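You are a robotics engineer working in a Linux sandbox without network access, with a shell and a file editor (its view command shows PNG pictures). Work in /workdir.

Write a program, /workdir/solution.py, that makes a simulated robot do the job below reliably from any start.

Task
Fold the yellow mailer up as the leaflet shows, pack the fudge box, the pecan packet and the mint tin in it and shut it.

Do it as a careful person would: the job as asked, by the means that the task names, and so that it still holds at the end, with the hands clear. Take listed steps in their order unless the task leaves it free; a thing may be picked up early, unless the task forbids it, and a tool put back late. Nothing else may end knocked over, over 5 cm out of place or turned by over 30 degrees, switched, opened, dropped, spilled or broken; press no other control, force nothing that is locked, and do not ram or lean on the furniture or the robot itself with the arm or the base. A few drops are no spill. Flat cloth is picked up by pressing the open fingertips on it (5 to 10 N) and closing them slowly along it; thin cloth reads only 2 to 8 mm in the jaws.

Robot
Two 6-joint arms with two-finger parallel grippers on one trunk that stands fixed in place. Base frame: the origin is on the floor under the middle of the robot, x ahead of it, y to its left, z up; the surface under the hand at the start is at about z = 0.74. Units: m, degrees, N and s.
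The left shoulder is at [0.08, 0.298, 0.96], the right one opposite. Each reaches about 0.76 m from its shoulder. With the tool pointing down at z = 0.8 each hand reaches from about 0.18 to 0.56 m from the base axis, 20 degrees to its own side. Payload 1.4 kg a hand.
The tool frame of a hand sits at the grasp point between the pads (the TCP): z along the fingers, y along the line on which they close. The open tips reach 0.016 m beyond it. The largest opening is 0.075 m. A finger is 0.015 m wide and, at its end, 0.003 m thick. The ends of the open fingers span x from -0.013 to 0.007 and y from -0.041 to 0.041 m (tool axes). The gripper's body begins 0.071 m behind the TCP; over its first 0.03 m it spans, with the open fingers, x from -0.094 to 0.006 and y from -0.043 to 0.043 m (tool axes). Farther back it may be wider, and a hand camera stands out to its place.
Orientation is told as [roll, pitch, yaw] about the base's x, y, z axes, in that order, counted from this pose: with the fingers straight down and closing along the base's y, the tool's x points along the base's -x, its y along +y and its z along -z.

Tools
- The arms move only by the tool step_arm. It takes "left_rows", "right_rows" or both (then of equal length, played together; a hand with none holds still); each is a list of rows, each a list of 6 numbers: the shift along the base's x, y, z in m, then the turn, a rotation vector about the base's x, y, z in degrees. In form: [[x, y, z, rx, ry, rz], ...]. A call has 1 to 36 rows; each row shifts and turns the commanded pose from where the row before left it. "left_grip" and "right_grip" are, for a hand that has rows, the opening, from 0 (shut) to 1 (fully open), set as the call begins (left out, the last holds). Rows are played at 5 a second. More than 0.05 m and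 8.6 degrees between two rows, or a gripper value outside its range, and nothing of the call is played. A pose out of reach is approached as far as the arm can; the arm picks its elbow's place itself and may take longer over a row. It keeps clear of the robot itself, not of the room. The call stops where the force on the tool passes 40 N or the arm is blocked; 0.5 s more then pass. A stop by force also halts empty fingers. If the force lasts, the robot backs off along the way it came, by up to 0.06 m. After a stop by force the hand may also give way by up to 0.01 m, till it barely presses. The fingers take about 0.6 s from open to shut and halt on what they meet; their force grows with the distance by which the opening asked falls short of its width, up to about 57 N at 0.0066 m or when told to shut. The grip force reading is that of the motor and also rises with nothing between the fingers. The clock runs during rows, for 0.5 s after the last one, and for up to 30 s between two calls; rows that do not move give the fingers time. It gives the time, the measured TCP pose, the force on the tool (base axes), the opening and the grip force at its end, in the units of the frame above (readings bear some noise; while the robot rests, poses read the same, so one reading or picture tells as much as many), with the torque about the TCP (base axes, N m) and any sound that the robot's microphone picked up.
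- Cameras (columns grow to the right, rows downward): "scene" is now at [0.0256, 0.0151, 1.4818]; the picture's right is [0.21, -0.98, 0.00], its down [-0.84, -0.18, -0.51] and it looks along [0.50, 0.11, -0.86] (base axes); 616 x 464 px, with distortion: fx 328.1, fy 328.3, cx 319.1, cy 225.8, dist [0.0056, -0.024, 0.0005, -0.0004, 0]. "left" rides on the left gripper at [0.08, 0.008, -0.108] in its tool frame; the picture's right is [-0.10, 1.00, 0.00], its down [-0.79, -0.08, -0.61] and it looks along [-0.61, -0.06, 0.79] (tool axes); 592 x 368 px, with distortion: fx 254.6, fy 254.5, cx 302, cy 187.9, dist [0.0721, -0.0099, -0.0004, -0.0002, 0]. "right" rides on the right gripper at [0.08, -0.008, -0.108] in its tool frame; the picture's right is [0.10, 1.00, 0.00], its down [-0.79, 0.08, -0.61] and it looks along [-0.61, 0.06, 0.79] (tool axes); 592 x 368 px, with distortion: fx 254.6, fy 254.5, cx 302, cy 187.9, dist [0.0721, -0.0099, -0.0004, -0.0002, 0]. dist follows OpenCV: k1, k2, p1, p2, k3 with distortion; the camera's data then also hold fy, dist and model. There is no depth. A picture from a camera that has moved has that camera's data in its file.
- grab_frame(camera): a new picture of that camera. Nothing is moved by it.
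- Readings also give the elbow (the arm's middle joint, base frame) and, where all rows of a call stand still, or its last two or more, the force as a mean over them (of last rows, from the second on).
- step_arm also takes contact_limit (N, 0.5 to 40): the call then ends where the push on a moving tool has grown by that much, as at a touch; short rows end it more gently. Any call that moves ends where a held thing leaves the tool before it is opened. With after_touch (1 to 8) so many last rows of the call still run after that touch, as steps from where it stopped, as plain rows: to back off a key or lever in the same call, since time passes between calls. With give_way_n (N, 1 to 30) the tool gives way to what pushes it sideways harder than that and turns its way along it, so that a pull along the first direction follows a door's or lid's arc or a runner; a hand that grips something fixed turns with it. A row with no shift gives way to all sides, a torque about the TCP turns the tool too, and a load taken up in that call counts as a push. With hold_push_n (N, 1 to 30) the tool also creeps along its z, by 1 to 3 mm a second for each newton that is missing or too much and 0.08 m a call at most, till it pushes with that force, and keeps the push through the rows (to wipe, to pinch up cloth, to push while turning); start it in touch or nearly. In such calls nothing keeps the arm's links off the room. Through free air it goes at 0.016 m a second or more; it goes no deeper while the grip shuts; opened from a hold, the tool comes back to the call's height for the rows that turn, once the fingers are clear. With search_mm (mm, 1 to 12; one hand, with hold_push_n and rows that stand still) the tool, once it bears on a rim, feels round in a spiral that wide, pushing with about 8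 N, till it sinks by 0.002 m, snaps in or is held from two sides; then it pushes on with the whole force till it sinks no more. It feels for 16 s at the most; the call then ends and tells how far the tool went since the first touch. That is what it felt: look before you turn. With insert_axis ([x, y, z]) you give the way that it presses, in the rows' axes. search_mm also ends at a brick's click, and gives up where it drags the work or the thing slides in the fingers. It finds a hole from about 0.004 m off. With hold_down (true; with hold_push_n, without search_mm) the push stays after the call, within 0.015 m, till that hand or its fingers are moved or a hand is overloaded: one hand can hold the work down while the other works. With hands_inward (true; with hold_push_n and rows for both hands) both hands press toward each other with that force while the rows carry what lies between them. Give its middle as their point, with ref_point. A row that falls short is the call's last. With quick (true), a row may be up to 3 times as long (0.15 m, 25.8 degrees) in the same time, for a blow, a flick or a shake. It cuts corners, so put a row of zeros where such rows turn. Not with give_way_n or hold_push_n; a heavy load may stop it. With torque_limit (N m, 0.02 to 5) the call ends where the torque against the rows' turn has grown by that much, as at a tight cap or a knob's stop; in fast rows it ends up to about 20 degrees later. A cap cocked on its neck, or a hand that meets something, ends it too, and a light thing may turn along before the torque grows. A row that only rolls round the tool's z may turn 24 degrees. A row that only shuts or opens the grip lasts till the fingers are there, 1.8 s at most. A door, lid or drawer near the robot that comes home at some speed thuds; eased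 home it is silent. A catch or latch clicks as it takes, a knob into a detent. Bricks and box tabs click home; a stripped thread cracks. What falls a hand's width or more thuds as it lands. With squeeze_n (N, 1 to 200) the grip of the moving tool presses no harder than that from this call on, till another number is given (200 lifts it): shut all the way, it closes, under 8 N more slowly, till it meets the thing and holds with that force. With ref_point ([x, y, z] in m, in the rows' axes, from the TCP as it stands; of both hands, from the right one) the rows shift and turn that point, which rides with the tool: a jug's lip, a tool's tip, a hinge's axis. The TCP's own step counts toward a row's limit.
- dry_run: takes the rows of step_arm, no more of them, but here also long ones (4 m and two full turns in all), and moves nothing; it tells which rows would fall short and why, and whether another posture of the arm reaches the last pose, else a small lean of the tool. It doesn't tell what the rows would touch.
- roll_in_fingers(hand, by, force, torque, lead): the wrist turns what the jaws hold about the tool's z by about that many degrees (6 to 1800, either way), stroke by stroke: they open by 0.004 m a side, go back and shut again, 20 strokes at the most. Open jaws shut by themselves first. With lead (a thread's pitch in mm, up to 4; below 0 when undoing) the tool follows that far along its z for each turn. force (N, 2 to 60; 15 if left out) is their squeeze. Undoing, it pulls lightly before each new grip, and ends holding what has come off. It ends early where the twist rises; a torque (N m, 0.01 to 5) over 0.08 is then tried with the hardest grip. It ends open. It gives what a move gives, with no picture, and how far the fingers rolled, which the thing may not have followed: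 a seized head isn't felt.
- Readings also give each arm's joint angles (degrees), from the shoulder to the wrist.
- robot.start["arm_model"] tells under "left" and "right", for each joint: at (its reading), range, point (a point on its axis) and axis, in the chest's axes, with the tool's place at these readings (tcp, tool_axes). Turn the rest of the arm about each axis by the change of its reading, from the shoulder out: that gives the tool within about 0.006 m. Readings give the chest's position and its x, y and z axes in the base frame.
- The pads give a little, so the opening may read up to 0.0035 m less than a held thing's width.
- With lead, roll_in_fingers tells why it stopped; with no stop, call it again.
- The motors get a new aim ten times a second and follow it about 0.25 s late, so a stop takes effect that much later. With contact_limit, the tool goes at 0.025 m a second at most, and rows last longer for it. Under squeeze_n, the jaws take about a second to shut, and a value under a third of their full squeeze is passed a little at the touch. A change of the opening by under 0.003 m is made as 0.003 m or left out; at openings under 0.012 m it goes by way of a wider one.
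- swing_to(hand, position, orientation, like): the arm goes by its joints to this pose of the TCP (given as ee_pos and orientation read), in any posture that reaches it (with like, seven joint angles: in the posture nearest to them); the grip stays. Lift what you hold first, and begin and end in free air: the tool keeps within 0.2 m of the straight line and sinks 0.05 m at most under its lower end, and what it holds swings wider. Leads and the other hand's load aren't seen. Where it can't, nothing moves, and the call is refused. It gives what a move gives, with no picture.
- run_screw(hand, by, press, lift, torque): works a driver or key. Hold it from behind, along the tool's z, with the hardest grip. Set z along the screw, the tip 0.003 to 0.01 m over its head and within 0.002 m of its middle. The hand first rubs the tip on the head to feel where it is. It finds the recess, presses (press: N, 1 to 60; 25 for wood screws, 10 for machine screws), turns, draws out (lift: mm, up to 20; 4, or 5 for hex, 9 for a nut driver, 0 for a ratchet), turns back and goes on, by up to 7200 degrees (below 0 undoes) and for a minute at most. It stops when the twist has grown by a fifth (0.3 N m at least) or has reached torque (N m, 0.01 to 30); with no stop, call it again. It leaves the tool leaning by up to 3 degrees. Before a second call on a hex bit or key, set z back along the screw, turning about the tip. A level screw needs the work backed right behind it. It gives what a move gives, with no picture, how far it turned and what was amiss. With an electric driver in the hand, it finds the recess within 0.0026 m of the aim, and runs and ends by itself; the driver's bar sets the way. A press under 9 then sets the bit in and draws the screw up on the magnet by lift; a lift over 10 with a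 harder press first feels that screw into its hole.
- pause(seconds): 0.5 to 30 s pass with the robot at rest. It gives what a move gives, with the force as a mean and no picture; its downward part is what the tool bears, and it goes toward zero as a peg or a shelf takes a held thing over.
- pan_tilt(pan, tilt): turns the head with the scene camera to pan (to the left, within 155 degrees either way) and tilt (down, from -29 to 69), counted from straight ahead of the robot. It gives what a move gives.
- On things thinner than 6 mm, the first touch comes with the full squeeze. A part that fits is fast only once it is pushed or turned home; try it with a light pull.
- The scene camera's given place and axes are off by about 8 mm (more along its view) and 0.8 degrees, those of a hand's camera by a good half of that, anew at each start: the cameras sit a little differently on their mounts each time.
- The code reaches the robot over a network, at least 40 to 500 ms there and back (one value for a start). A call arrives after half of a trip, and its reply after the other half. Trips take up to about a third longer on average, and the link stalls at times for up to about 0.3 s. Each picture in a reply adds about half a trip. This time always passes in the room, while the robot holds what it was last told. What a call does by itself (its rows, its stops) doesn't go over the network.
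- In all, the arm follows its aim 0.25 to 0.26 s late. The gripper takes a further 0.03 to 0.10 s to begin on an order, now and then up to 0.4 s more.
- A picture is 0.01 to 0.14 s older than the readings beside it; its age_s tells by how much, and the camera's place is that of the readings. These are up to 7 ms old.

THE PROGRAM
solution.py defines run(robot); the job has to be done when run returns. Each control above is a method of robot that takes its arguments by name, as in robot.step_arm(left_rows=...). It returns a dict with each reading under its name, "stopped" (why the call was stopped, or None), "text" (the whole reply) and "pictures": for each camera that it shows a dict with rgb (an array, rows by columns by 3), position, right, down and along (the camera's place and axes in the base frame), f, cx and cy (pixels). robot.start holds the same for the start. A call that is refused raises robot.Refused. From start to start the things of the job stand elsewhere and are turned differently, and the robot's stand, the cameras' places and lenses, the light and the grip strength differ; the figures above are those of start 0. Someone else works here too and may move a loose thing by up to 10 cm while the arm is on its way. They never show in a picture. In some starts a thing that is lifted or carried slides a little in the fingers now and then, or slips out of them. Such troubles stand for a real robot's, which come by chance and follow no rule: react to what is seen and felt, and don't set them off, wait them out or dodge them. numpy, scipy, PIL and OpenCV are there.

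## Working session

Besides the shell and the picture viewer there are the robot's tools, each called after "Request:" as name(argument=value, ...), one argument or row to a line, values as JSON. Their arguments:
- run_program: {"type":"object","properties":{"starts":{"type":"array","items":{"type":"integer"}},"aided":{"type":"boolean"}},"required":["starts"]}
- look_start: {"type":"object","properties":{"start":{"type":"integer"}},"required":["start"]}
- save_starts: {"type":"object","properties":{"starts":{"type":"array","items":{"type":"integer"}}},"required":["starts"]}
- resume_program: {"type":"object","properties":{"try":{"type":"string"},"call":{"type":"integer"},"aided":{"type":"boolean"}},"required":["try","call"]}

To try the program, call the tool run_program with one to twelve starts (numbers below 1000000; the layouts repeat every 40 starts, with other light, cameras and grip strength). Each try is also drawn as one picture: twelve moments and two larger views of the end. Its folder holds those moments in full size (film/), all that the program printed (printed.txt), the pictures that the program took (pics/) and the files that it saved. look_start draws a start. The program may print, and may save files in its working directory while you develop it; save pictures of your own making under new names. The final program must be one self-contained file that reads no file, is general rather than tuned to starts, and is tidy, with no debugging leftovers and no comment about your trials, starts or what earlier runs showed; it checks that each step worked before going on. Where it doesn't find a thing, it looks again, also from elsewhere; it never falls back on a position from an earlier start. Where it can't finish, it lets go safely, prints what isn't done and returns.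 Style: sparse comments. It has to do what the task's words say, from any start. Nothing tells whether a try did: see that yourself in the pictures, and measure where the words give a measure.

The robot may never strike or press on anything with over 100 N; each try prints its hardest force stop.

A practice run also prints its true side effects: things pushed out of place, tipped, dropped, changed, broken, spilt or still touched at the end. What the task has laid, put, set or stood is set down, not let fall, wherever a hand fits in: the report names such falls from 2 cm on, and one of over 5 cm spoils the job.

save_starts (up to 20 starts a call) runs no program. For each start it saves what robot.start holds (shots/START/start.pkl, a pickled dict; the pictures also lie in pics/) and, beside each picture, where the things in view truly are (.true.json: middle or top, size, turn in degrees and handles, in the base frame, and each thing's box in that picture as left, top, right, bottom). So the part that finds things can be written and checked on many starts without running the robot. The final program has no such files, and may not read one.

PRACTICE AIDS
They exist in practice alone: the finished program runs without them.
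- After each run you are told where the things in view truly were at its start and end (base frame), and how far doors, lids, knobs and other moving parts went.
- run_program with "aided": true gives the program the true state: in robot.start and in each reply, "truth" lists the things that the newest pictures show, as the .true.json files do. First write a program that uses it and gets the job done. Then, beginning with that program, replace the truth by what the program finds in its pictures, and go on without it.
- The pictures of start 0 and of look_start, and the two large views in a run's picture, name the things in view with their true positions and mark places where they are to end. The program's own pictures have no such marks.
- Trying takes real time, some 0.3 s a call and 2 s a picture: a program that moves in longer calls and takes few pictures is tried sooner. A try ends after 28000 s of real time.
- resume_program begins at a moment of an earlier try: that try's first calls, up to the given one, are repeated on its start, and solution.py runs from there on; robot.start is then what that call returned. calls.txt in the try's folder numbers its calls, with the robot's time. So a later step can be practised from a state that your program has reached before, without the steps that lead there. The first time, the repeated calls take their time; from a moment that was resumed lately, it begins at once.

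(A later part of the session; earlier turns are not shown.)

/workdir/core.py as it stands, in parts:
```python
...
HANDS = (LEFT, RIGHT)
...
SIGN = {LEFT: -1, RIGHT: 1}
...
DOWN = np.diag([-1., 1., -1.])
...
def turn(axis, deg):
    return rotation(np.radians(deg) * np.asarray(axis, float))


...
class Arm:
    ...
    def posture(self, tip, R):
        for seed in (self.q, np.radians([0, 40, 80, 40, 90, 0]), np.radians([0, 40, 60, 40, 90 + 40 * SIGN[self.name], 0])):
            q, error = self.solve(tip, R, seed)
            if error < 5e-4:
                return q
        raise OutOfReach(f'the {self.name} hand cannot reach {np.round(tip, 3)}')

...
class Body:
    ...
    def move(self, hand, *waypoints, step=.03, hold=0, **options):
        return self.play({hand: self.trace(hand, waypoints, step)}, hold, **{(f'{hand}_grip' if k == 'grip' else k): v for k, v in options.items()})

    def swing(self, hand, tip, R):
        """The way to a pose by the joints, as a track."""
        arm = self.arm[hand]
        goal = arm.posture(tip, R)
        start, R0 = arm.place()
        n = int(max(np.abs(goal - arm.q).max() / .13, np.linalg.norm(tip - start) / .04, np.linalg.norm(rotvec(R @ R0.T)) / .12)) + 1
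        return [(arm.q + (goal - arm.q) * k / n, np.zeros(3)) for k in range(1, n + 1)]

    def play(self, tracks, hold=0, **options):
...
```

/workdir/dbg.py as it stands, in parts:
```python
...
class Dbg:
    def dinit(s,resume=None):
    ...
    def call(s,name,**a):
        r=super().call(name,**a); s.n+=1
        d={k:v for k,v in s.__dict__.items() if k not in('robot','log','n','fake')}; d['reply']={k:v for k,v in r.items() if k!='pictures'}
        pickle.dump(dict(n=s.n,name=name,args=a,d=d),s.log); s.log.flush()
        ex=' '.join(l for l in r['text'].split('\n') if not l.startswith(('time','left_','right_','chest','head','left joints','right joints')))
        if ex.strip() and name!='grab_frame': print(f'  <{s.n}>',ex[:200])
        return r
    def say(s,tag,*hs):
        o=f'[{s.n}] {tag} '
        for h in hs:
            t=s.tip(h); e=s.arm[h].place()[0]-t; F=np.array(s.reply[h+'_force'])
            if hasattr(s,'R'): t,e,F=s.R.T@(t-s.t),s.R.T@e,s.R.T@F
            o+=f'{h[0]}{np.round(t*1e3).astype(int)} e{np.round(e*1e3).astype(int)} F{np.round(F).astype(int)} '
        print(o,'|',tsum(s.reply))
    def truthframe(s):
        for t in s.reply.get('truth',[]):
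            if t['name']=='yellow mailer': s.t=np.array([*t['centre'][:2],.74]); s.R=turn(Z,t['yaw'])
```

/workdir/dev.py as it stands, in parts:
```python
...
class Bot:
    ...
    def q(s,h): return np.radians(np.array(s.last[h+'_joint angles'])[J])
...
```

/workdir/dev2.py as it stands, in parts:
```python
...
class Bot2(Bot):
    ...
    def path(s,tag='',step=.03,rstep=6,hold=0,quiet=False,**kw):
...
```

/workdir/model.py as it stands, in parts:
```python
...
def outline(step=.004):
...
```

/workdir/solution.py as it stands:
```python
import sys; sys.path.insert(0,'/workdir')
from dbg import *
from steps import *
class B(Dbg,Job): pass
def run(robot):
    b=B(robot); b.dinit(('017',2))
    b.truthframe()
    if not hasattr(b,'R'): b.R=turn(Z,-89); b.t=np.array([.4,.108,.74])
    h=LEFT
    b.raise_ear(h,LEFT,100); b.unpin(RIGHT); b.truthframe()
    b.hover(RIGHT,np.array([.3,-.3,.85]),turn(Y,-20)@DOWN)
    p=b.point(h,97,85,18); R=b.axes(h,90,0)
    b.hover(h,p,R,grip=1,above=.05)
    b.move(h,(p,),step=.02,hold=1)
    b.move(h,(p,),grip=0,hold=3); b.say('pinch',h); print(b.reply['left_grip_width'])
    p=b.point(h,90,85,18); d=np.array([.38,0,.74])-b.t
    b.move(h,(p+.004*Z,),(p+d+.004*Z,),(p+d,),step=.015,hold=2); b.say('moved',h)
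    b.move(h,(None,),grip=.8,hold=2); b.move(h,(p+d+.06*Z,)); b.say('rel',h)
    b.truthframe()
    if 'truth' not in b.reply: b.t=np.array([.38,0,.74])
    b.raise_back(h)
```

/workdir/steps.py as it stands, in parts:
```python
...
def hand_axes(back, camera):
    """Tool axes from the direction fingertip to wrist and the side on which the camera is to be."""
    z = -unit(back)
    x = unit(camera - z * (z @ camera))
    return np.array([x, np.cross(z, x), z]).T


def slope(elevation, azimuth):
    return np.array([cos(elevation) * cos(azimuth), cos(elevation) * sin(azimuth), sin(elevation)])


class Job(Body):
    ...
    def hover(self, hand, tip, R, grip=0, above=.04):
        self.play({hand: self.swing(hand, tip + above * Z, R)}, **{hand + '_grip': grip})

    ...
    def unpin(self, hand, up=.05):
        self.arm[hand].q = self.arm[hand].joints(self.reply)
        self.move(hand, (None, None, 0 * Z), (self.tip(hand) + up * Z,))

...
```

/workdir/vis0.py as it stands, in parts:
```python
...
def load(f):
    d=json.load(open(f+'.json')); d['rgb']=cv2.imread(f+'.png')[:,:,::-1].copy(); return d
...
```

View /workdir/start0/pics/000_scene.png

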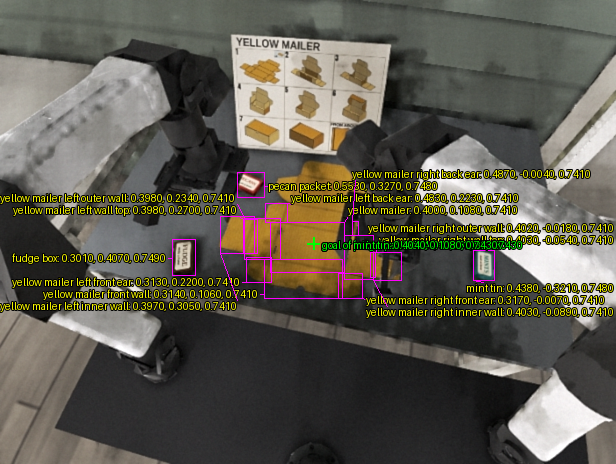

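```bash
cd /workdir && cat dev.py mont.py tmp/an3.py; ls runs/021_start0 runs/021_start0/* | head -60; cat runs/021_start0/printed.txt; cat runs/009_start0/printed.txt | head -60
```

```text
import numpy as np, time, json, pickle, os
from scipy.spatial.transform import Rotation as Rot
np.set_printoptions(precision=4,suppress=True,linewidth=200)
R0=np.diag([-1.,1,-1])
H=('left','right')
def ori2R(o): return Rot.from_euler('xyz',o,degrees=True).as_matrix()@R0
def R2ori(R): return Rot.from_matrix(R@R0).as_euler('xyz',degrees=True)
def rv(R): return Rot.from_matrix(R).as_rotvec(degrees=True)
def rot(axis,deg): return Rot.from_rotvec(np.array(axis,float)/np.linalg.norm(axis)*np.radians(deg)).as_matrix()
X,Y,Z=np.eye(3)
TIP=np.array([-0.002,0,0.016])
SH={'front wall':'F','back wall':'B','left front ear':'lfe','right front ear':'rfe','left back ear':'lbe','right back ear':'rbe','left outer wall':'lo','left wall top':'lt','left inner wall':'li','right outer wall':'ro','right wall top':'rt','right inner wall':'ri','lid':'L','left lid wing':'lw','right lid wing':'rw','tuck flap':'T'}
def tsum(r):
    s=''
    T={t['name']:t for t in r.get('truth',[])}
    m=T.get('yellow mailer')
    if m: s+=f"M{m['centre']} y{m['yaw']:.0f} t{m['tilt']} "
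    for n,k in SH.items():
        t=T.get('yellow mailer '+n)
        if t and abs(t['now'])>=1: s+=f"{k}={t['now']:.0f} "
    return s
from kin import *
def readlog(d):
    import glob
    f=open(glob.glob(f'/workdir/runs/{d}*/log.pkl')[0],'rb'); o=[]
    while True:
        try: o.append(pickle.load(f))
        except EOFError: return o
class Bot:
    def __init__(s,robot,resume=None):
        s.r=robot; s.last=robot.start; s.n=0
        s.cmd={h:s.pose(h) for h in H}
        s.log=open('log.pkl','wb')
        if resume:
            for e in readlog(resume[0]):
                if e['n']<=resume[1]: s.cmd=e['cmd']; s.K=e['K']; s.n=e['n']; s.last=e['r']; pickle.dump(e,s.log)
            s.n=resume[1]
        else: s.K={h:Kin(robot.start,h) for h in H}; s.rec(None)
    def rec(s,args):
        pickle.dump(dict(n=s.n,cmd=s.cmd,K=s.K,args=args,r={k:v for k,v in s.last.items() if k!='pictures'}),s.log); s.log.flush()
    def q(s,h): return np.radians(np.array(s.last[h+'_joint angles'])[J])
    def pose(s,h): return [np.array(s.last[h+'_ee_pos']),ori2R(s.last[h+'_orientation'])]
    def tip(s,h,t=TIP):
        p,R=s.pose(h); return p+R@t
    def ctip(s,h,t=TIP):
        p,R=s.cmd[h]; return p+R@t
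    def show(s,tag,hs=H):
        r=s.last
        o=f"[{s.n}] {tag} "
        for h in hs:
            o+=f"{h[0]}tip{np.round(s.tip(h)*1000,1)} d{np.round((s.ctip(h)-s.tip(h))*1000,1)} F{r[h+'_force']} "
        ex=[l for l in r['text'].split('\n') if not l.startswith(('time','left_','right_','chest','head','left joints','right joints'))]
        print(o,'|',tsum(r),'|',' '.join(ex)[:130])
    def path(s,tag='',step=.03,rstep=7,**kw):
        # kw[h]=list of (tip,R) waypoints
        hs=[h for h in H if h in kw]
        W={h:kw.pop(h) for h in hs}
        for h in hs:
            if isinstance(W[h],tuple): W[h]=[W[h]]
        rows={h:[] for h in hs}
        cur={h:[s.ctip(h),s.cmd[h][1]] for h in hs}
        poses={h:[] for h in hs}
        for i in range(max(len(W[h]) for h in hs)):
            n=1;tg={}
            for h in hs:
                p,R=W[h][min(i,len(W[h])-1)]
                p=cur[h][0] if p is None else np.array(p,float); R=cur[h][1] if R is None else R
                tg[h]=(p,R)
                n=max(n,int(np.ceil(np.linalg.norm(p-cur[h][0])/step)),int(np.ceil(np.linalg.norm(rv(R@cur[h][1].T))/rstep)))
            for h in hs:
                p,R=tg[h]; w=rv(R@cur[h][1].T)
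                for k in range(1,n+1):
                    Rk=Rot.from_rotvec(w*k/n,degrees=True).as_matrix()@cur[h][1]
                    poses[h].append((cur[h][0]+(p-cur[h][0])*k/n-Rk@TIP,Rk))
                cur[h]=[p,R]
        N=len(poses[hs[0]])
        for h in hs:
            q=s.q(h)
            for p,R in poses[h]:
                q,e=s.K[h].ik(p,R,q)
                if e>1e-3: raise RuntimeError(f'unreachable {tag} {h} {p} {np.degrees(q)}')
        for a in range(0,N,36):
            args=dict(kw); prev={h:[s.cmd[h]]+poses[h][a:a+36] for h in hs}
            for h in hs:
                rr=[]
                for p,R in poses[h][a:a+36]:
                    rr.append([float(x) for x in list(p-s.cmd[h][0])+list(rv(R@s.cmd[h][1].T))]); s.cmd[h]=[p,R]
                args[h+'_rows']=rr
            s.last=s.r.step_arm(**args); s.n+=1
            if s.last['stopped']:
                import re
                k=int(re.search(r'row (\d+)',s.last['stopped']).group(1))
                for h in hs:
                    (p0,Ra),(p1,Rb)=prev[h][k-1],prev[h][k]; d=p1-p0
                    if d@d>1e-10:
                        u=(s.pose(h)[0]-p0)@d/(d@d); s.cmd[h]=[p0+u*d,Rot.from_rotvec(rv(Rb@Ra.T)*np.clip(u,0,1),degrees=True).as_matrix()@Ra]
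                    else: s.cmd[h]=[p0,Ra]
                s.rec(args); break
            s.rec(args)
        s.show(tag,hs)
        return s.last
    def settle(s,h,p,R=None,it=2,tag='settle'):
        for i in range(it):
            e=np.array(p)-s.tip(h)
            Rc=s.cmd[h][1]
            if R is not None: Rc=R@s.pose(h)[1].T@Rc
            if np.linalg.norm(e)<.001: break
            s.path(tag,**{h:(s.ctip(h)+e,Rc)})
    def pic(s,c):
        r=s.r.grab_frame(camera=c); s.n+=1
        if 'truth' in r: print(f'[{s.n}] pic',c,tsum(r))
        return r['pictures'][c]
    def pause(s,t):
        s.last=s.r.pause(seconds=t); s.n+=1; s.rec('pause'); s.show('pause',())
import sys,glob
from PIL import Image,ImageDraw
# usage: mont.py out cols scale files...
out,cols,sc=sys.argv[1],int(sys.argv[2]),float(sys.argv[3])
fs=sys.argv[4:]
ims=[]
for f in fs:
    m=Image.open(f).convert('RGB')
    if f.endswith('left.png') or f.endswith('right.png'): m=m.rotate(180)
    m=m.resize((int(m.width*sc),int(m.height*sc)),Image.LANCZOS)
    ImageDraw.Draw(m).text((3,3),f.split('/')[-1],fill=(0,255,0)); ims.append(m)
w=max(m.width for m in ims);h=max(m.height for m in ims)
W=Image.new('RGB',(w*cols,h*((len(ims)+cols-1)//cols)))
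for i,m in enumerate(ims): W.paste(m,((i%cols)*w,(i//cols)*h))
W.save(out)
import sys; sys.path.insert(0,'/workdir')
from dbg import *
L=readlog(sys.argv[1]); a,b=int(sys.argv[2]),int(sys.argv[3])
np.set_printoptions(precision=2,suppress=True,linewidth=200)
for e in L:
    if not a<=e['n']<=b or e['name']!='step_arm': continue
    for h in HANDS:
        if h+'_rows' not in e['args']: continue
        A=e['d']['arm'][h]; r=e['d']['reply']; qm=A.joints(r); p,R=A.command; qc=A.solve(p+R@TIP,R,qm)[0]
        tip,Rm,ax,lev=A.chain(qm); F=np.array(r[h+'_force']); T=np.array(r[h+'_ft_torque'])
        tau=np.cross(ax,tip-Rm@TIP-(tip-np.cross(lev,ax)*0)+0)@F*0+(lev-np.cross(ax,Rm@TIP))@F+ax@T
        print(e['n'],h[0],'q',np.degrees(qm).round().astype(int),'dq',np.degrees(qc-qm),'drag',A.drag,'tau',-tau,'K dq',STIFFNESS*(qc-qm))
runs/021_start0/calls.txt
runs/021_start0/film.png
runs/021_start0/log.pkl
runs/021_start0/printed.txt
runs/021_start0/solution.py

runs/021_start0:
calls.txt
film
film.png
log.pkl
pics
printed.txt
solution.py

runs/021_start0/film:
00_0s.png
01_3s.png
02_9s.png
03_15s.png
04_22s.png
05_29s.png
06_42s.png
07_47s.png
08_54s.png
09_60s.png
10_70s.png
11_74s.png

runs/021_start0/pics:
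002_scene.json
002_scene.png
[5] pin r[42 79 -1] e[-2  6  4] F[ 1  0 12]  | M[0.4, 0.108, 0.742] y-89 t0 
[8] down l[-144   82    0] e[-3  0 -2] F[ 0 -1  1]  | M[0.4, 0.108, 0.742] y-89 t0 
[9] edge l[-138   81    0] e[ 2 -1 -1] F[-4  1  1]  | M[0.4, 0.108, 0.742] y-89 t0 
[10] 40 l[-119   79   22] e[-8  3  9] F[0 0 0]  | M[0.4, 0.108, 0.742] y-89 t0 
[11] flipped l[-84  78  31] e[0 3 5] F[-1 -2  0]  | M[0.4, 0.108, 0.742] y-89 t0 
[12] off l[-146   87   75] e[ 2 -5  1] F[-1  1  0]  | M[0.4, 0.108, 0.742] y-89 t0 
[17] pinch l[-94  83  16] e[-3  2  2] F[0 0 1]  | M[0.4, 0.108, 0.742] y-89 t0 
0.0
[18] moved l[18 63 19] e[ 0  0 -1] F[0 0 1]  | M[0.4, 0.108, 0.742] y-89 t0 
[20] rel l[21 69 78] e[-3 -6  0] F[0 0 0]  | M[0.4, 0.108, 0.742] y-89 t0 
[23] pin r[ 58 -30  -7] e[-3  5 10] F[-1  1  7]  | M[0.4, 0.108, 0.741] y-89 t0 
[26] under l[-115   96    4] e[ 3 -2  0] F[-2  3  1]  | M[0.402, 0.105, 0.741] y-91 t0 
[27] hook l[-90  94   4] e[-4  0 -4] F[-1  1  0]  | M[0.402, 0.104, 0.741] y-92 t0 
[28] back 20 l[-78  86   9] e[-7  7  3] F[ 0  2 -1] r[ 58 -31  -7] e[-3  6 10] F[1 0 8]  | M[0.402, 0.104, 0.741] y-92 t0 
[29] back 50 l[-80  89  32] e[ 2 -6 -2] F[ 1 -1  0] r[ 58 -31  -7] e[-3  6 10] F[2 0 7]  | M[0.402, 0.104, 0.741] y-92 t0 
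[30] back 80 l[-79  67  41] e[ 1 -2  0] F[ 1 -2  0] r[ 58 -31  -7] e[-3  6 10] F[1 0 8]  | M[0.402, 0.104, 0.741] y-92 t0 
[31] back 110 l[-77  41  36] e[-1  3  4] F[ 0  2 -1] r[ 58 -31  -7] e[-3  6 10] F[1 0 7]  | M[0.402, 0.104, 0.741] y-92 t0 
[32] back 136 l[-77  24  28] e[-1  4  5] F[-1  2 -1] r[ 58 -31  -7] e[-3  6 10] F[0 0 9]  | M[0.402, 0.104, 0.741] y-92 t0 
[33] dwell  | M[0.402, 0.104, 0.741] y-92 t0 
[35] free  | M[0.402, 0.104, 0.741] y-92 t0 
[10] pic scene M[0.4, 0.108, 0.741] y-89 t0 
[14] push 1 6 l[393.3 296.7 742.9] e[ 3.7 -1.   0.1] F[0.4, 3.6, 2.8]  | M[0.4, 0.108, 0.741] y-89 t0  | 
[15] arc l[393.6 290.6 781.8] e[3.4 0.2 2.3] F[0.0, 2.6, -1.2]  | M[0.4, 0.108, 0.741] y-89 t0 lo=10 lt=7 li=6  | 
[16] pause  | M[0.4, 0.108, 0.741] y-89 t0 lo=10 lt=7 li=6  | 
[17] pause  | M[0.4, 0.108, 0.741] y-89 t0 lo=10 lt=7 li=7  | 
[19] pause  | M[0.4, 0.108, 0.741] y-89 t0  | 
[23] push 1 15 l[395.2 297.3 749.5] e[ 1.8 -0.6 -0.8] F[1.2, 4.3, 1.8]  | M[0.4, 0.108, 0.741] y-89 t0  | 
[24] arc l[394.8 290.9 789.4] e[2.2 1.  0.5] F[-0.8, 3.1, -1.2]  | M[0.4, 0.108, 0.741] y-89 t0 lo=10 lt=8 li=7  | 
[25] pause  | M[0.4, 0.108, 0.741] y-89 t0 lo=10 lt=8 li=7  | 
[26] pause  | M[0.4, 0.108, 0.741] y-89 t0 lo=10 lt=8 li=8  | 
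[28] pause  | M[0.4, 0.108, 0.741] y-89 t0  | 
[32] push 0 3 l[394.8 337.7 739.4] e[ 2.2 -4.7 -0.4] F[1.6, 4.3, 3.0]  | M[0.4, 0.108, 0.741] y-89 t0  | 
[33] arc l[394.8 330.  777.6] e[ 2.2 -1.9  2.6] F[-0.7, 2.5, -1.2]  | M[0.4, 0.108, 0.741] y-89 t0 lo=10 lt=7 li=6  | 
[34] pause  | M[0.4, 0.108, 0.741] y-89 t0 lo=10 lt=7 li=7  | 
[35] pause  | M[0.4, 0.108, 0.741] y-89 t0 lo=10 lt=8 li=7  | 
[37] pause  | M[0.4, 0.108, 0.741] y-89 t0  | 
[41] push 0 12 l[394.8 335.5 739.5] e[ 2.2 -2.5 -0.5] F[1.0, 5.4, 2.7]  | M[0.4, 0.108, 0.741] y-89 t0  | 
[42] arc l[394.1 328.7 778.7] e[ 2.9 -0.6  1.5] F[-0.5, 3.8, -1.0]  | M[0.4, 0.108, 0.741] y-89 t0 lo=9 lt=9 li=8  | 
[43] pause  | M[0.4, 0.108, 0.741] y-89 t0 lo=9 lt=9 li=8  | 
[44] pause  | M[0.4, 0.108, 0.741] y-89 t0 lo=10 lt=9 li=8  | 
[46] pause  | M[0.4, 0.108, 0.741] y-89 t0  | 
```

View /workdir/tmp/leaf.png

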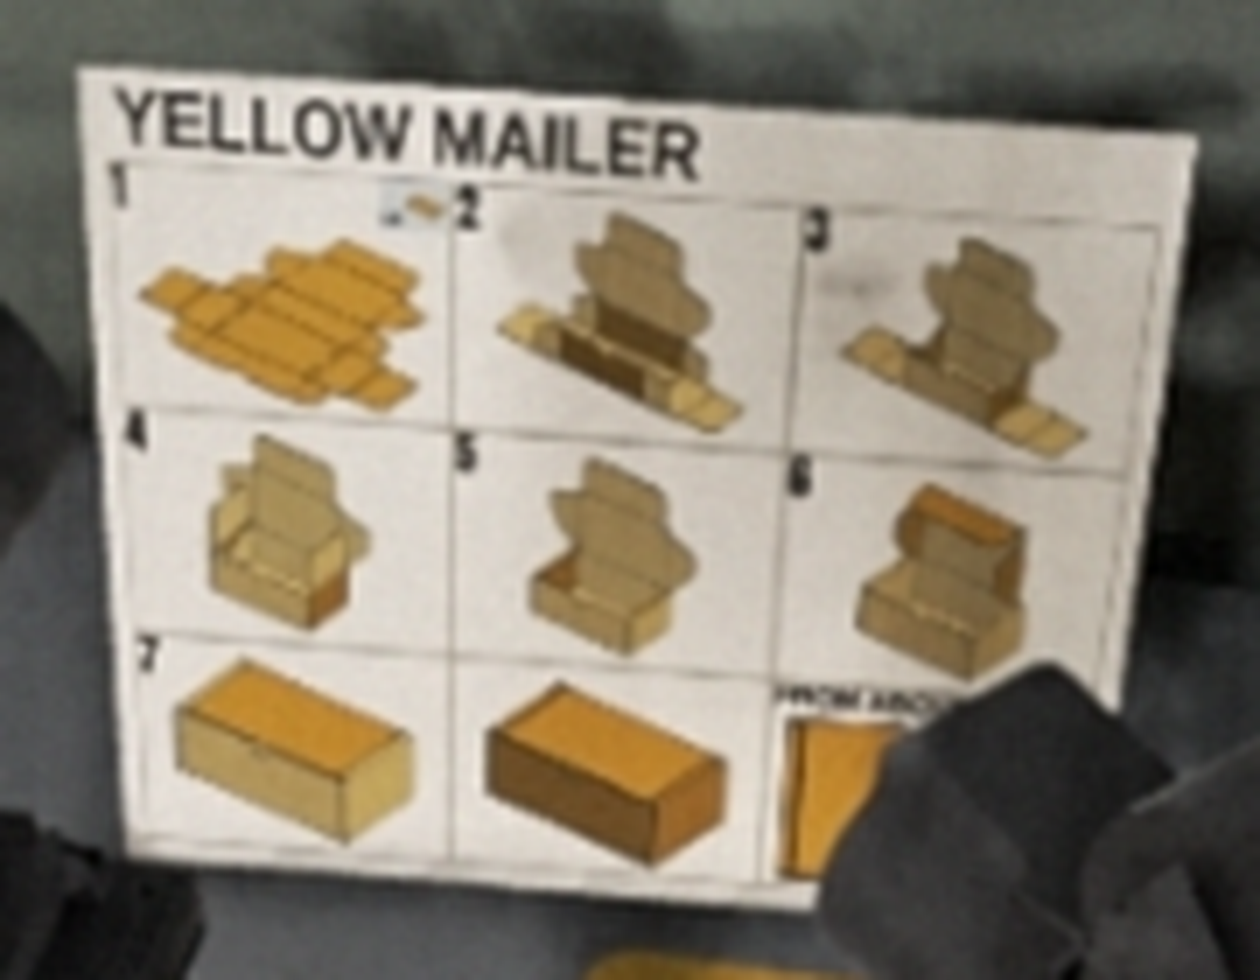

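```bash
cd /workdir && cat dev2.py; for r in 009 010 011 012; do echo "=== $r"; cat runs/${r}_start0/solution.py; done; echo; cat runs/012_start0/printed.txt | head -30
```

```text
from dev import *
import re
FR=np.radians([.28,1.05,.82,.7,.7,.75])
KP=np.array([80,80,80,10,10,10.])
class Bot2(Bot):
    def __init__(s,robot,resume=None):
        s.st=None
        s.r=robot; s.last=robot.start; s.n=0; s.log=open('log.pkl','wb')
        if resume:
            for e in readlog(resume[0]):
                if e['n']<=resume[1]: s.cmd=e['cmd']; s.K=e['K']; s.st=e['st']; s.last=e['r']; pickle.dump(e,s.log)
            s.n=resume[1]
        else:
            s.K={h:Kin(robot.start,h) for h in H}; s.cmd={h:s.pose(h) for h in H}
            s.st={h:dict(q=s.qm(h),s=np.zeros(6),F=np.zeros(3)) for h in H}; s.rec(None)
    def rec(s,args):
        pickle.dump(dict(n=s.n,cmd=s.cmd,K=s.K,st=s.st,args=args,r={k:v for k,v in s.last.items() if k!='pictures'}),s.log); s.log.flush()
    def qm(s,h): return s.K[h].ik(*s.pose(h),s.q(h),lim=False)[0]
    def des(s,h):
        p,R=s.K[h].fk(s.st[h]['q']); return p+R@TIP,R
    def dtip(s,h): return s.des(h)[0]
    def sync(s,h):
        s.st[h]['q']=s.qm(h)
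    def show(s,tag,hs=H):
        r=s.last
        o=f"[{s.n}] {tag} "
        for h in hs:
            o+=f"{h[0]}{np.round(s.tip(h)*1000,1)} e{np.round((s.dtip(h)-s.tip(h))*1000,1)} F{r[h+'_force']} "
        ex=[l for l in r['text'].split('\n') if not l.startswith(('time','left_','right_','chest','head','left joints','right joints'))]
        print(o,'|',tsum(r),'|',' '.join(ex)[:130])
    def cmdpose(s,h,q,sg,F):
        K=s.K[h]; p,R,A,P=K.fk(q,True)
        tau=np.cross(A,p+R@TIP-P)@F
        return K.fk(np.clip(q+FR*sg+tau/KP,K.lim[:,0]+.002,K.lim[:,1]-.002))
    def path(s,tag='',step=.03,rstep=6,hold=0,quiet=False,**kw):
        hs=[h for h in H if h in kw]
        W={h:kw.pop(h) for h in hs}
        for h in hs:
            if isinstance(W[h],tuple): W[h]=[W[h]]
        cur={h:list(s.des(h))+[s.st[h]['F']] for h in hs}
        st={h:dict(s.st[h]) for h in hs}
        seq={h:[] for h in hs}
        for i in range(max(len(W[h]) for h in hs)):
            n=1;tg={}
            for h in hs:
                w=list(W[h][min(i,len(W[h])-1)])+[None,None]
                tg[h]=[c if x is None else np.array(x,float) for x,c in zip(w,cur[h])]
                n=max(n,int(np.ceil(np.linalg.norm(tg[h][0]-cur[h][0])/step-1e-3)),int(np.ceil(np.linalg.norm(rv(tg[h][1]@cur[h][1].T))/rstep)),int(np.ceil(np.linalg.norm(tg[h][2]-cur[h][2])/3)))
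            for h in hs:
                p,R,F=tg[h]; w=rv(R@cur[h][1].T)
                for k in range(1,n+1):
                    Rk=Rot.from_rotvec(w*k/n,degrees=True).as_matrix()@cur[h][1]
                    pk=cur[h][0]+(p-cur[h][0])*k/n-Rk@TIP
                    q,e=s.K[h].ik(pk,Rk,st[h]['q'])
                    if e>1e-3: raise RuntimeError(f'unreachable {tag} {h} {pk} {np.degrees(q)}')
                    st[h]=dict(q=q,s=np.clip(st[h]['s']+(q-st[h]['q'])/np.radians(.15),-1,1),F=cur[h][2]+(F-cur[h][2])*k/n)
                    seq[h].append(st[h])
                cur[h]=tg[h]
        for h in hs: seq[h]+=[seq[h][-1]]*hold
        s.play(seq,kw)
        if not quiet: s.show(tag,hs)
        return s.last
    def play(s,seq,kw={}):
        hs=list(seq)
        poses={h:[s.cmd[h]] for h in hs}; sts={h:[s.st[h]] for h in hs}
        for i in range(len(seq[hs[0]])):
            tg={h:s.cmdpose(h,seq[h][i]['q'],seq[h][i]['s'],seq[h][i]['F']) for h in hs}
            n=int(max(max(np.linalg.norm(tg[h][0]-poses[h][-1][0])/.049,np.linalg.norm(rv(tg[h][1]@poses[h][-1][1].T))/8.4) for h in hs))+1
            for h in hs:
                p0,Ra=poses[h][-1]; w=rv(tg[h][1]@Ra.T)
                for k in range(1,n+1):
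                    poses[h].append([p0+(tg[h][0]-p0)*k/n,Rot.from_rotvec(w*k/n,degrees=True).as_matrix()@Ra]); sts[h].append(seq[h][i])
        N=len(poses[hs[0]])-1
        for a in range(0,N,36):
            args=dict(kw); b=min(a+36,N)
            for h in hs:
                P=poses[h]
                args[h+'_rows']=[[float(x) for x in list(P[i+1][0]-P[i][0])+list(rv(P[i+1][1]@P[i][1].T))] for i in range(a,b)]
                s.cmd[h]=P[b]; s.st[h]=dict(sts[h][b])
            s.last=s.r.step_arm(**args); s.n+=1
            if s.last['stopped']:
                k=a+int(re.search(r'row (\d+)',s.last['stopped']).group(1))
                for h in hs:
                    (p0,Ra),(p1,Rb)=poses[h][k-1],poses[h][k]; d=p1-p0
                    if d@d>1e-10:
                        u=(s.pose(h)[0]-p0)@d/(d@d); s.cmd[h]=[p0+u*d,Rot.from_rotvec(rv(Rb@Ra.T)*np.clip(u,0,1),degrees=True).as_matrix()@Ra]
                    else: s.cmd[h]=[p0,Ra]
                    s.st[h]=dict(sts[h][k]); s.sync(h)
                s.rec(args); break
            s.rec(args)
=== 009
import sys; sys.path.insert(0,'/workdir')
from dev2 import *
def run(robot):
    b=Bot2(robot,('006',9))
    D=ori2R([0,0,0])
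    def P(a,r): return np.array([0.397,0.2014+r*np.cos(np.radians(a)),0.7415+r*np.sin(np.radians(a))])
    b.pic('scene')
    for g,tilt in ((1,6),(1,15),(0,3),(0,12)):
        R=rot(X,-tilt)@D
        off=-R@np.array([0,.0375*g,0])
        q=dict(quiet=True)
        b.path(left=(b.dtip('left')+[0,0,.02],None,[0,0,0]),**q)
        b.path(left=(np.array([0.397,0.345,0.76])+off,R,[0,0,0]),left_grip=g,hold=2,**q)
        b.path(left=(np.array([0.397,0.345,0.739])+off,R,[0,0,-1]),step=.01,hold=1,**q)
        b.path(f'push {g} {tilt}',left=(np.array([0.397,0.333,0.739])+off,R,[0,-3,-1]),step=.004,hold=1)
        b.path('arc',left=[(P(a,.1325)+off,None,[0,-3,0]) for a in (3,7,12,17)],step=.02)
        for i in range(2): b.pause(3)
        b.path(left=(b.dtip('left')+[0,0.02,0],None,[0,0,0]),**q)
        b.pause(1)
=== 010
import sys; sys.path.insert(0,'/workdir')
from dev2 import *
def run(robot):
    b=Bot2(robot,('009',33))
    D=ori2R([0,0,0])
    def P(a,r): return np.array([0.397,0.2014+r*np.cos(np.radians(a)),0.7415+r*np.sin(np.radians(a))])
    b.pic('scene')
    b.path('arc',left=[(P(a,.1325),None,[0,-3,0]) for a in (22,27,32)])
    b.path('in',left=(P(32,.11),None,[0,0,0]),step=.01)
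    b.path('in',left=(P(28,.085),rot(X,-35)@D,[0,0,0]),step=.01)
    b.pic('left');b.pic('scene')
    for a in (45,60,75,90,105,120):
        b.path(left=(P(35,.055),None),step=.01,quiet=True)
        b.path('arc',left=(P(a,.055),None),step=.01,hold=2)
        b.path('back',left=(P(12,.08),None),step=.01)
    b.pic('left');b.pic('scene')
    b.pause(10);b.pause(30)
=== 011
import sys; sys.path.insert(0,'/workdir')
from dev2 import *
def run(robot):
    b=Bot2(robot,('010',56))
    D=ori2R([0,0,0])
    def P(a,r): return np.array([0.397,0.2014+r*np.cos(np.radians(a)),0.7415+r*np.sin(np.radians(a))])
    b.pic('scene')
    b.pause(20)
    b.path('back',left=(P(25,.08),None),step=.01)
    for i in range(2):
        b.path('arc',left=[(P(a,.055),None) for a in (60,90,120)],step=.01,hold=2)
        b.path('back',left=[(P(a,.055),None) for a in (90,60,30)],step=.01)
    b.path('r',right=(None,None,[0,0,0]),quiet=True)
    b.path('r',right=[(b.dtip('right')+[0,0,.02],None),([0.40,0.02,0.76],rot(X,35)@D),([0.40,0.02,0.742],None,[0,0,-8])])
    b.pic('scene')
    for A in (140,160,175):
        b.path('arc',left=[(P(a,.05),rot(X,-10)@D) for a in (60,90,120,135,A)],step=.01,hold=2)
        b.pic('scene')
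        b.path('back',left=[(P(a,.055),None) for a in (135,120,90,60,40)],step=.01)
    b.pic('scene')
    b.pause(20)
=== 012
import sys; sys.path.insert(0,'/workdir')
from dev2 import *
def run(robot):
    b=Bot2(robot)
    D=ori2R([0,0,0]); q=dict(quiet=True,hold=3)
    b.path(left=([0.3,0.3,0.9],D),right=([0.3,-0.3,0.9],D),left_grip=0,right_grip=0,**q)
    for p,o in (([0.45,0.11,0.84],[0,15,0]),([0.52,0.11,0.80],[0,5,0]),([0.40,0.26,0.80],[0,22,0]),([0.33,0.11,0.80],[0,22,0]),([0.54,0.22,0.79],[0,0,0])):
        try: b.path(left=(p,ori2R(o)),**q); b.pic('left')
        except RuntimeError as e: print(e)
    b.path(left=([0.40,0.2,0.9],D),**q)
    b.path(right=([0.36,-0.10,1.06],rot(Z,90)@ori2R([0,-62,0])),**q)
    for g in (0,1):
        for yaw in (0,-90):
            b.path(left=([0.37,0.06,0.84],ori2R([0,0,yaw])),left_grip=g,**q); b.pic('right')
    b.path(left=([0.37,0.2,0.84],ori2R([0,0,0])),left_grip=0,**q); b.pic('left')
    b.path(left=(None,None),left_grip=1,**q); b.pic('left')

unreachable  left [0.4522 0.11   0.856 ] [21.7036 82.3084  2.     88.     84.5011 21.0516]
unreachable  left [0.4993 0.1273 0.8252] [19.2052 76.4266 18.0877 88.     88.5013 19.1571]
[3] pic left M[0.4, 0.108, 0.741] y-89 t0 
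[5] pic left M[0.4, 0.108, 0.741] y-89 t0 
[7] pic left M[0.4, 0.108, 0.741] y-89 t0 
[11] pic right M[0.4, 0.108, 0.741] y-89 t0 
[13] pic right M[0.4, 0.108, 0.741] y-89 t0 
[15] pic right M[0.4, 0.108, 0.741] y-89 t0 
[17] pic right M[0.4, 0.108, 0.741] y-89 t0 
[19] pic left M[0.4, 0.108, 0.741] y-89 t0 
[21] pic left M[0.4, 0.108, 0.741] y-89 t0 
```

```bash
cd /workdir && cat > tmp/lay.py <<'E'
import json,glob,numpy as np
for s in range(40):
    T={}
    for f in glob.glob(f'/workdir/shots/{s}/**/*.true.json',recursive=True):
        d=json.load(open(f))
        for t in (d if isinstance(d,list) else d.get('things',d.get('truth'))): T[t['name']]=t
    m=T.get('yellow mailer')
    g=lambda n:(str(np.round(T[n]['centre'][:2],2)) if n in T else '-')
    print(s,m and m['centre'][:2],m and round(m['yaw']),g('fudge box'),g('pecan packet'),g('mint tin'))
print(T['yellow mailer'],T.get('yellow mailer lid'),T.get('fudge box'))
E
python3 tmp/lay.py
```

```text
0 [0.4, 0.108] -89 [0.3  0.41] [0.55 0.33] [ 0.44 -0.32]
1 [0.518, -0.126] 66 [0.48 0.36] [0.35 0.25] [ 0.36 -0.25]
2 [0.411, 0.076] -160 [0.26 0.34] [0.43 0.34] [ 0.36 -0.32]
3 [0.41, -0.002] -82 [0.45 0.35] [0.5  0.26] [ 0.44 -0.38]
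4 [0.398, 0.005] -167 [0.49 0.41] [0.48 0.26] [ 0.24 -0.21]
5 [0.342, -0.091] -89 [0.29 0.2 ] [0.49 0.24] [ 0.58 -0.3 ]
6 [0.335, 0.0] -86 [0.41 0.23] [0.58 0.24] [ 0.42 -0.38]
7 [0.437, -0.131] -41 [0.37 0.27] [0.55 0.3 ] [ 0.49 -0.36]
8 [0.411, 0.033] 174 [0.24 0.45] [0.56 0.25] [ 0.24 -0.26]
9 [0.394, 0.171] -146 [0.39 0.45] [0.49 0.43] [ 0.27 -0.33]
10 [0.457, 0.037] -83 [0.64 0.37] [0.54 0.28] [ 0.46 -0.33]
11 [0.362, -0.248] -30 [0.25 0.01] [0.23 0.19] [ 0.2  -0.49]
12 [0.456, -0.019] 115 [0.39 0.23] [0.51 0.28] [ 0.41 -0.34]
13 [0.433, -0.024] -77 [0.47 0.32] [0.59 0.28] [ 0.44 -0.35]
14 [0.306, -0.138] -100 [0.29 0.32] [0.5  0.13] [ 0.49 -0.42]
15 [0.391, 0.081] -109 [0.44 0.4 ] [0.6  0.31] [ 0.41 -0.19]
16 [0.435, 0.135] -106 [0.36 0.52] [0.3  0.36] [ 0.46 -0.2 ]
17 [0.423, 0.134] 55 [0.29 0.4 ] [0.48 0.46] [ 0.34 -0.25]
18 [0.327, -0.004] -119 [0.38 0.44] [0.55 0.35] [ 0.4  -0.34]
19 [0.54, -0.058] 119 [0.41 0.37] [0.34 0.26] [ 0.4  -0.38]
20 [0.458, 0.163] -161 [0.41 0.48] [0.28 0.36] [ 0.38 -0.24]
21 [0.441, 0.031] -105 [0.41 0.41] [0.61 0.3 ] [ 0.5  -0.31]
22 [0.468, 0.041] 73 [0.35 0.49] [0.48 0.37] [ 0.27 -0.12]
23 [0.434, 0.005] -94 [0.31 0.37] [0.57 0.28] [ 0.41 -0.32]
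24 [0.348, -0.051] -104 [0.47 0.29] [0.61 0.17] [ 0.42 -0.29]
25 [0.452, -0.044] -116 [0.58 0.35] [0.71 0.11] [ 0.7  -0.29]
26 [0.459, 0.011] -81 [0.36 0.38] [0.6  0.28] [ 0.53 -0.31]
27 [0.482, -0.096] 91 [0.39 0.16] [0.6  0.14] [ 0.3  -0.34]
28 [0.444, 0.045] -99 [0.41 0.36] [0.52 0.4 ] [ 0.58 -0.21]
29 [0.292, -0.153] -73 [0.52 0.06] [0.36 0.13] [ 0.51 -0.32]
30 [0.373, -0.152] -63 [0.45 0.15] [0.26 0.24] [ 0.35 -0.37]
31 [0.411, -0.088] -34 [0.39 0.36] [0.53 0.25] [ 0.29 -0.43]
32 [0.394, -0.039] 177 [0.26 0.37] [0.26 0.22] [ 0.22 -0.3 ]
33 [0.292, 0.032] -122 [0.31 0.32] [0.52 0.14] [ 0.34 -0.32]
34 [0.385, -0.069] -119 [0.29 0.29] [0.57 0.19] [ 0.36 -0.34]
35 [0.41, 0.08] -88 [0.64 0.26] [0.55 0.29] [ 0.58 -0.12]
36 [0.455, -0.163] -21 [0.38 0.33] [0.33 0.17] [ 0.31 -0.34]
37 [0.409, -0.063] -36 [0.31 0.22] [0.46 0.27] [ 0.28 -0.33]
38 [0.425, -0.032] 158 [0.29 0.33] [0.44 0.23] [ 0.28 -0.39]
39 [0.47, 0.007] 86 [0.3 0.3] [0.19 0.21] [ 0.26 -0.2 ]
{'name': 'yellow mailer', 'centre': [0.47, 0.007, 0.741], 'size': [0.186, 0.108, 0.003], 'yaw': 86.0, 'tilt': 0, 'foot_top_z': [0.74, 0.743], 'box': [104, 143, 256, 211]} {'name': 'yellow mailer lid', 'centre': [0.299, 0.019, 0.741], 'moves': 'turns', 'axis': [0.07, 1.0, 0.0], 'pivot': [0.351, 0.015, 0.741], 'now': -0.0, 'shut_open': [90.0, 0.0], 'box': [15, -10, 223, 105]} {'name': 'fudge box', 'centre': [0.301, 0.305, 0.749], 'size': [0.085, 0.048, 0.018], 'yaw': 177.0, 'tilt': 0, 'foot_top_z': [0.74, 0.758], 'box': [375, -3, 438, 67]}
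```

```bash
cd /workdir && cat > solution.py <<'E'
import sys; sys.path.insert(0,'/workdir')
from dbg import *
from steps import *
import model, geo
class B(Dbg,Job): pass
PT=model.outline(.01)[0]
def run(robot):
    b=B(robot); b.dinit()
    rng=np.random.default_rng(1)
    away=lambda h:(np.array([.25,-SIGN[h]*.45,1.0]),turn(Y,-20)@DOWN)
    b.play({h:b.swing(h,*away(h)) for h in HANDS},1)
    b.call('grab_frame',camera='scene'); b.truthframe()
    if not hasattr(b,'R'): b.R=turn(Z,-89); b.t=np.array([.4,.05,.74])
    P=np.c_[PT,0*PT[:,0]]@b.R.T+b.t
    D=[('scene',b.reply)]
    for h in HANDS:
        A=b.arm[h]; poses=[]
        while len(poses)<11:
            tip=np.array([rng.uniform(.27,.52),-SIGN[h]*rng.uniform(-.05,.2),rng.uniform(.8,.88)])
            back=slope(rng.uniform(35,90),-SIGN[h]*rng.uniform(60,180))
            R=hand_axes(back,slope(0,rng.uniform(0,360)))
            try: q=A.posture(tip,R)
            except OutOfReach: continue
            if min((q-A.low).min(),(A.high-q).min())<.08: continue
            if geo.pts(tip,R,.075)[:,2].min()<.785: continue
            c=(P-(tip+R@[.082,0,-.124]))@R; z=c@[-.61,0,.79]; u=c[:,1]/z; v=c@[-.79,0,-.61]/z
            if ((z>0)&(abs(u)<1.05)&(abs(v)<.66)).mean()<.42: continue
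            poses.append((q[5],tip,R))
        poses.sort(key=lambda p:p[0])
        for i,(_,tip,R) in enumerate(poses):
            b.play({h:b.swing(h,tip+.03*Z,R)},0,**{h+'_grip':i%2})
            b.move(h,(tip,),hold=3)
            D.append((h,b.call('grab_frame',camera=h)))
        for el in (80,45):
            tip=b.t+[0,-SIGN[h]*.02,.003]; R=hand_axes(slope(el,-SIGN[h]*110),-X)
            b.hover(h,tip,R); b.move(h,(tip+.012*Z,),hold=3); D.append((h,b.call('grab_frame',camera=h)))
            for f in (3,9):
                b.move(h,(tip-.004*Z,None,-f*Z),step=.004,hold=3); b.say('touch',h); D.append((h,b.call('grab_frame',camera=h)))
            b.unpin(h)
        b.play({h:b.swing(h,*away(h))})
    pickle.dump(D,open('data.pkl','wb'))
E
python3 fake.py | tail -3
```

```text
[41] touch l[-43 -17 -33] e[23 17 32] F[-1  0 -1]  | 
[47] touch l[-27  -7 -16] e[ 7  7 15] F[-1  0 -1]  | 
[49] touch l[-42 -24 -38] e[22 24 37] F[-1  0 -1]  | Traceback (most recent call last):
  File "/workdir/fake.py", line 27, in <module>
    os.chdir('/workdir/tmp'); f=Fake(int(sys.argv[1]) if len(sys.argv)>1 else 0); runpy.run_path('/workdir/solution.py')['run'](f); print('ok t',f.t)
                                                                                  ~~~~~~~~~~~~~~~~~~~~~~~~~~~~~~~~~~~~~~~~~~~~~^^^
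  File "/workdir/solution.py", line 31, in run
    b.play({h:b.swing(h,tip+.03*Z,R)},0,**{h+'_grip':i%2})
              ~~~~~~~^^^^^^^^^^^^^^^
  File "/workdir/core.py", line 157, in swing
    goal = arm.posture(tip, R)
  File "/workdir/core.py", line 111, in posture
    raise OutOfReach(f'the {self.name} hand cannot reach {np.round(tip, 3)}')
core.OutOfReach: the right hand cannot reach [0.477 0.035 0.837]
```

```bash
cd /workdir && python3 - <<'E'
s=open('solution.py').read()
s=s.replace("try: q=A.posture(tip,R)","try: A.posture(tip+.03*Z,R); q=A.posture(tip,R)")
s=s.replace("""            b.play({h:b.swing(h,tip+.03*Z,R)},0,**{h+'_grip':i%2})
            b.move(h,(tip,),hold=3)
""","""            try:
                b.play({h:b.swing(h,tip+.03*Z,R)},0,**{h+'_grip':i%2})
                b.move(h,(tip,),hold=3)
            except OutOfReach: continue
""")
open('solution.py','w').write(s)
E
python3 fake.py | tail -3
```

```text
[97] touch r[ 29  -7 -20] e[-9  7 19] F[0 0 0]  | 
[99] touch r[ 50 -28 -49] e[-30  28  48] F[0 0 0]  | 
ok t 122.89999999999993
```

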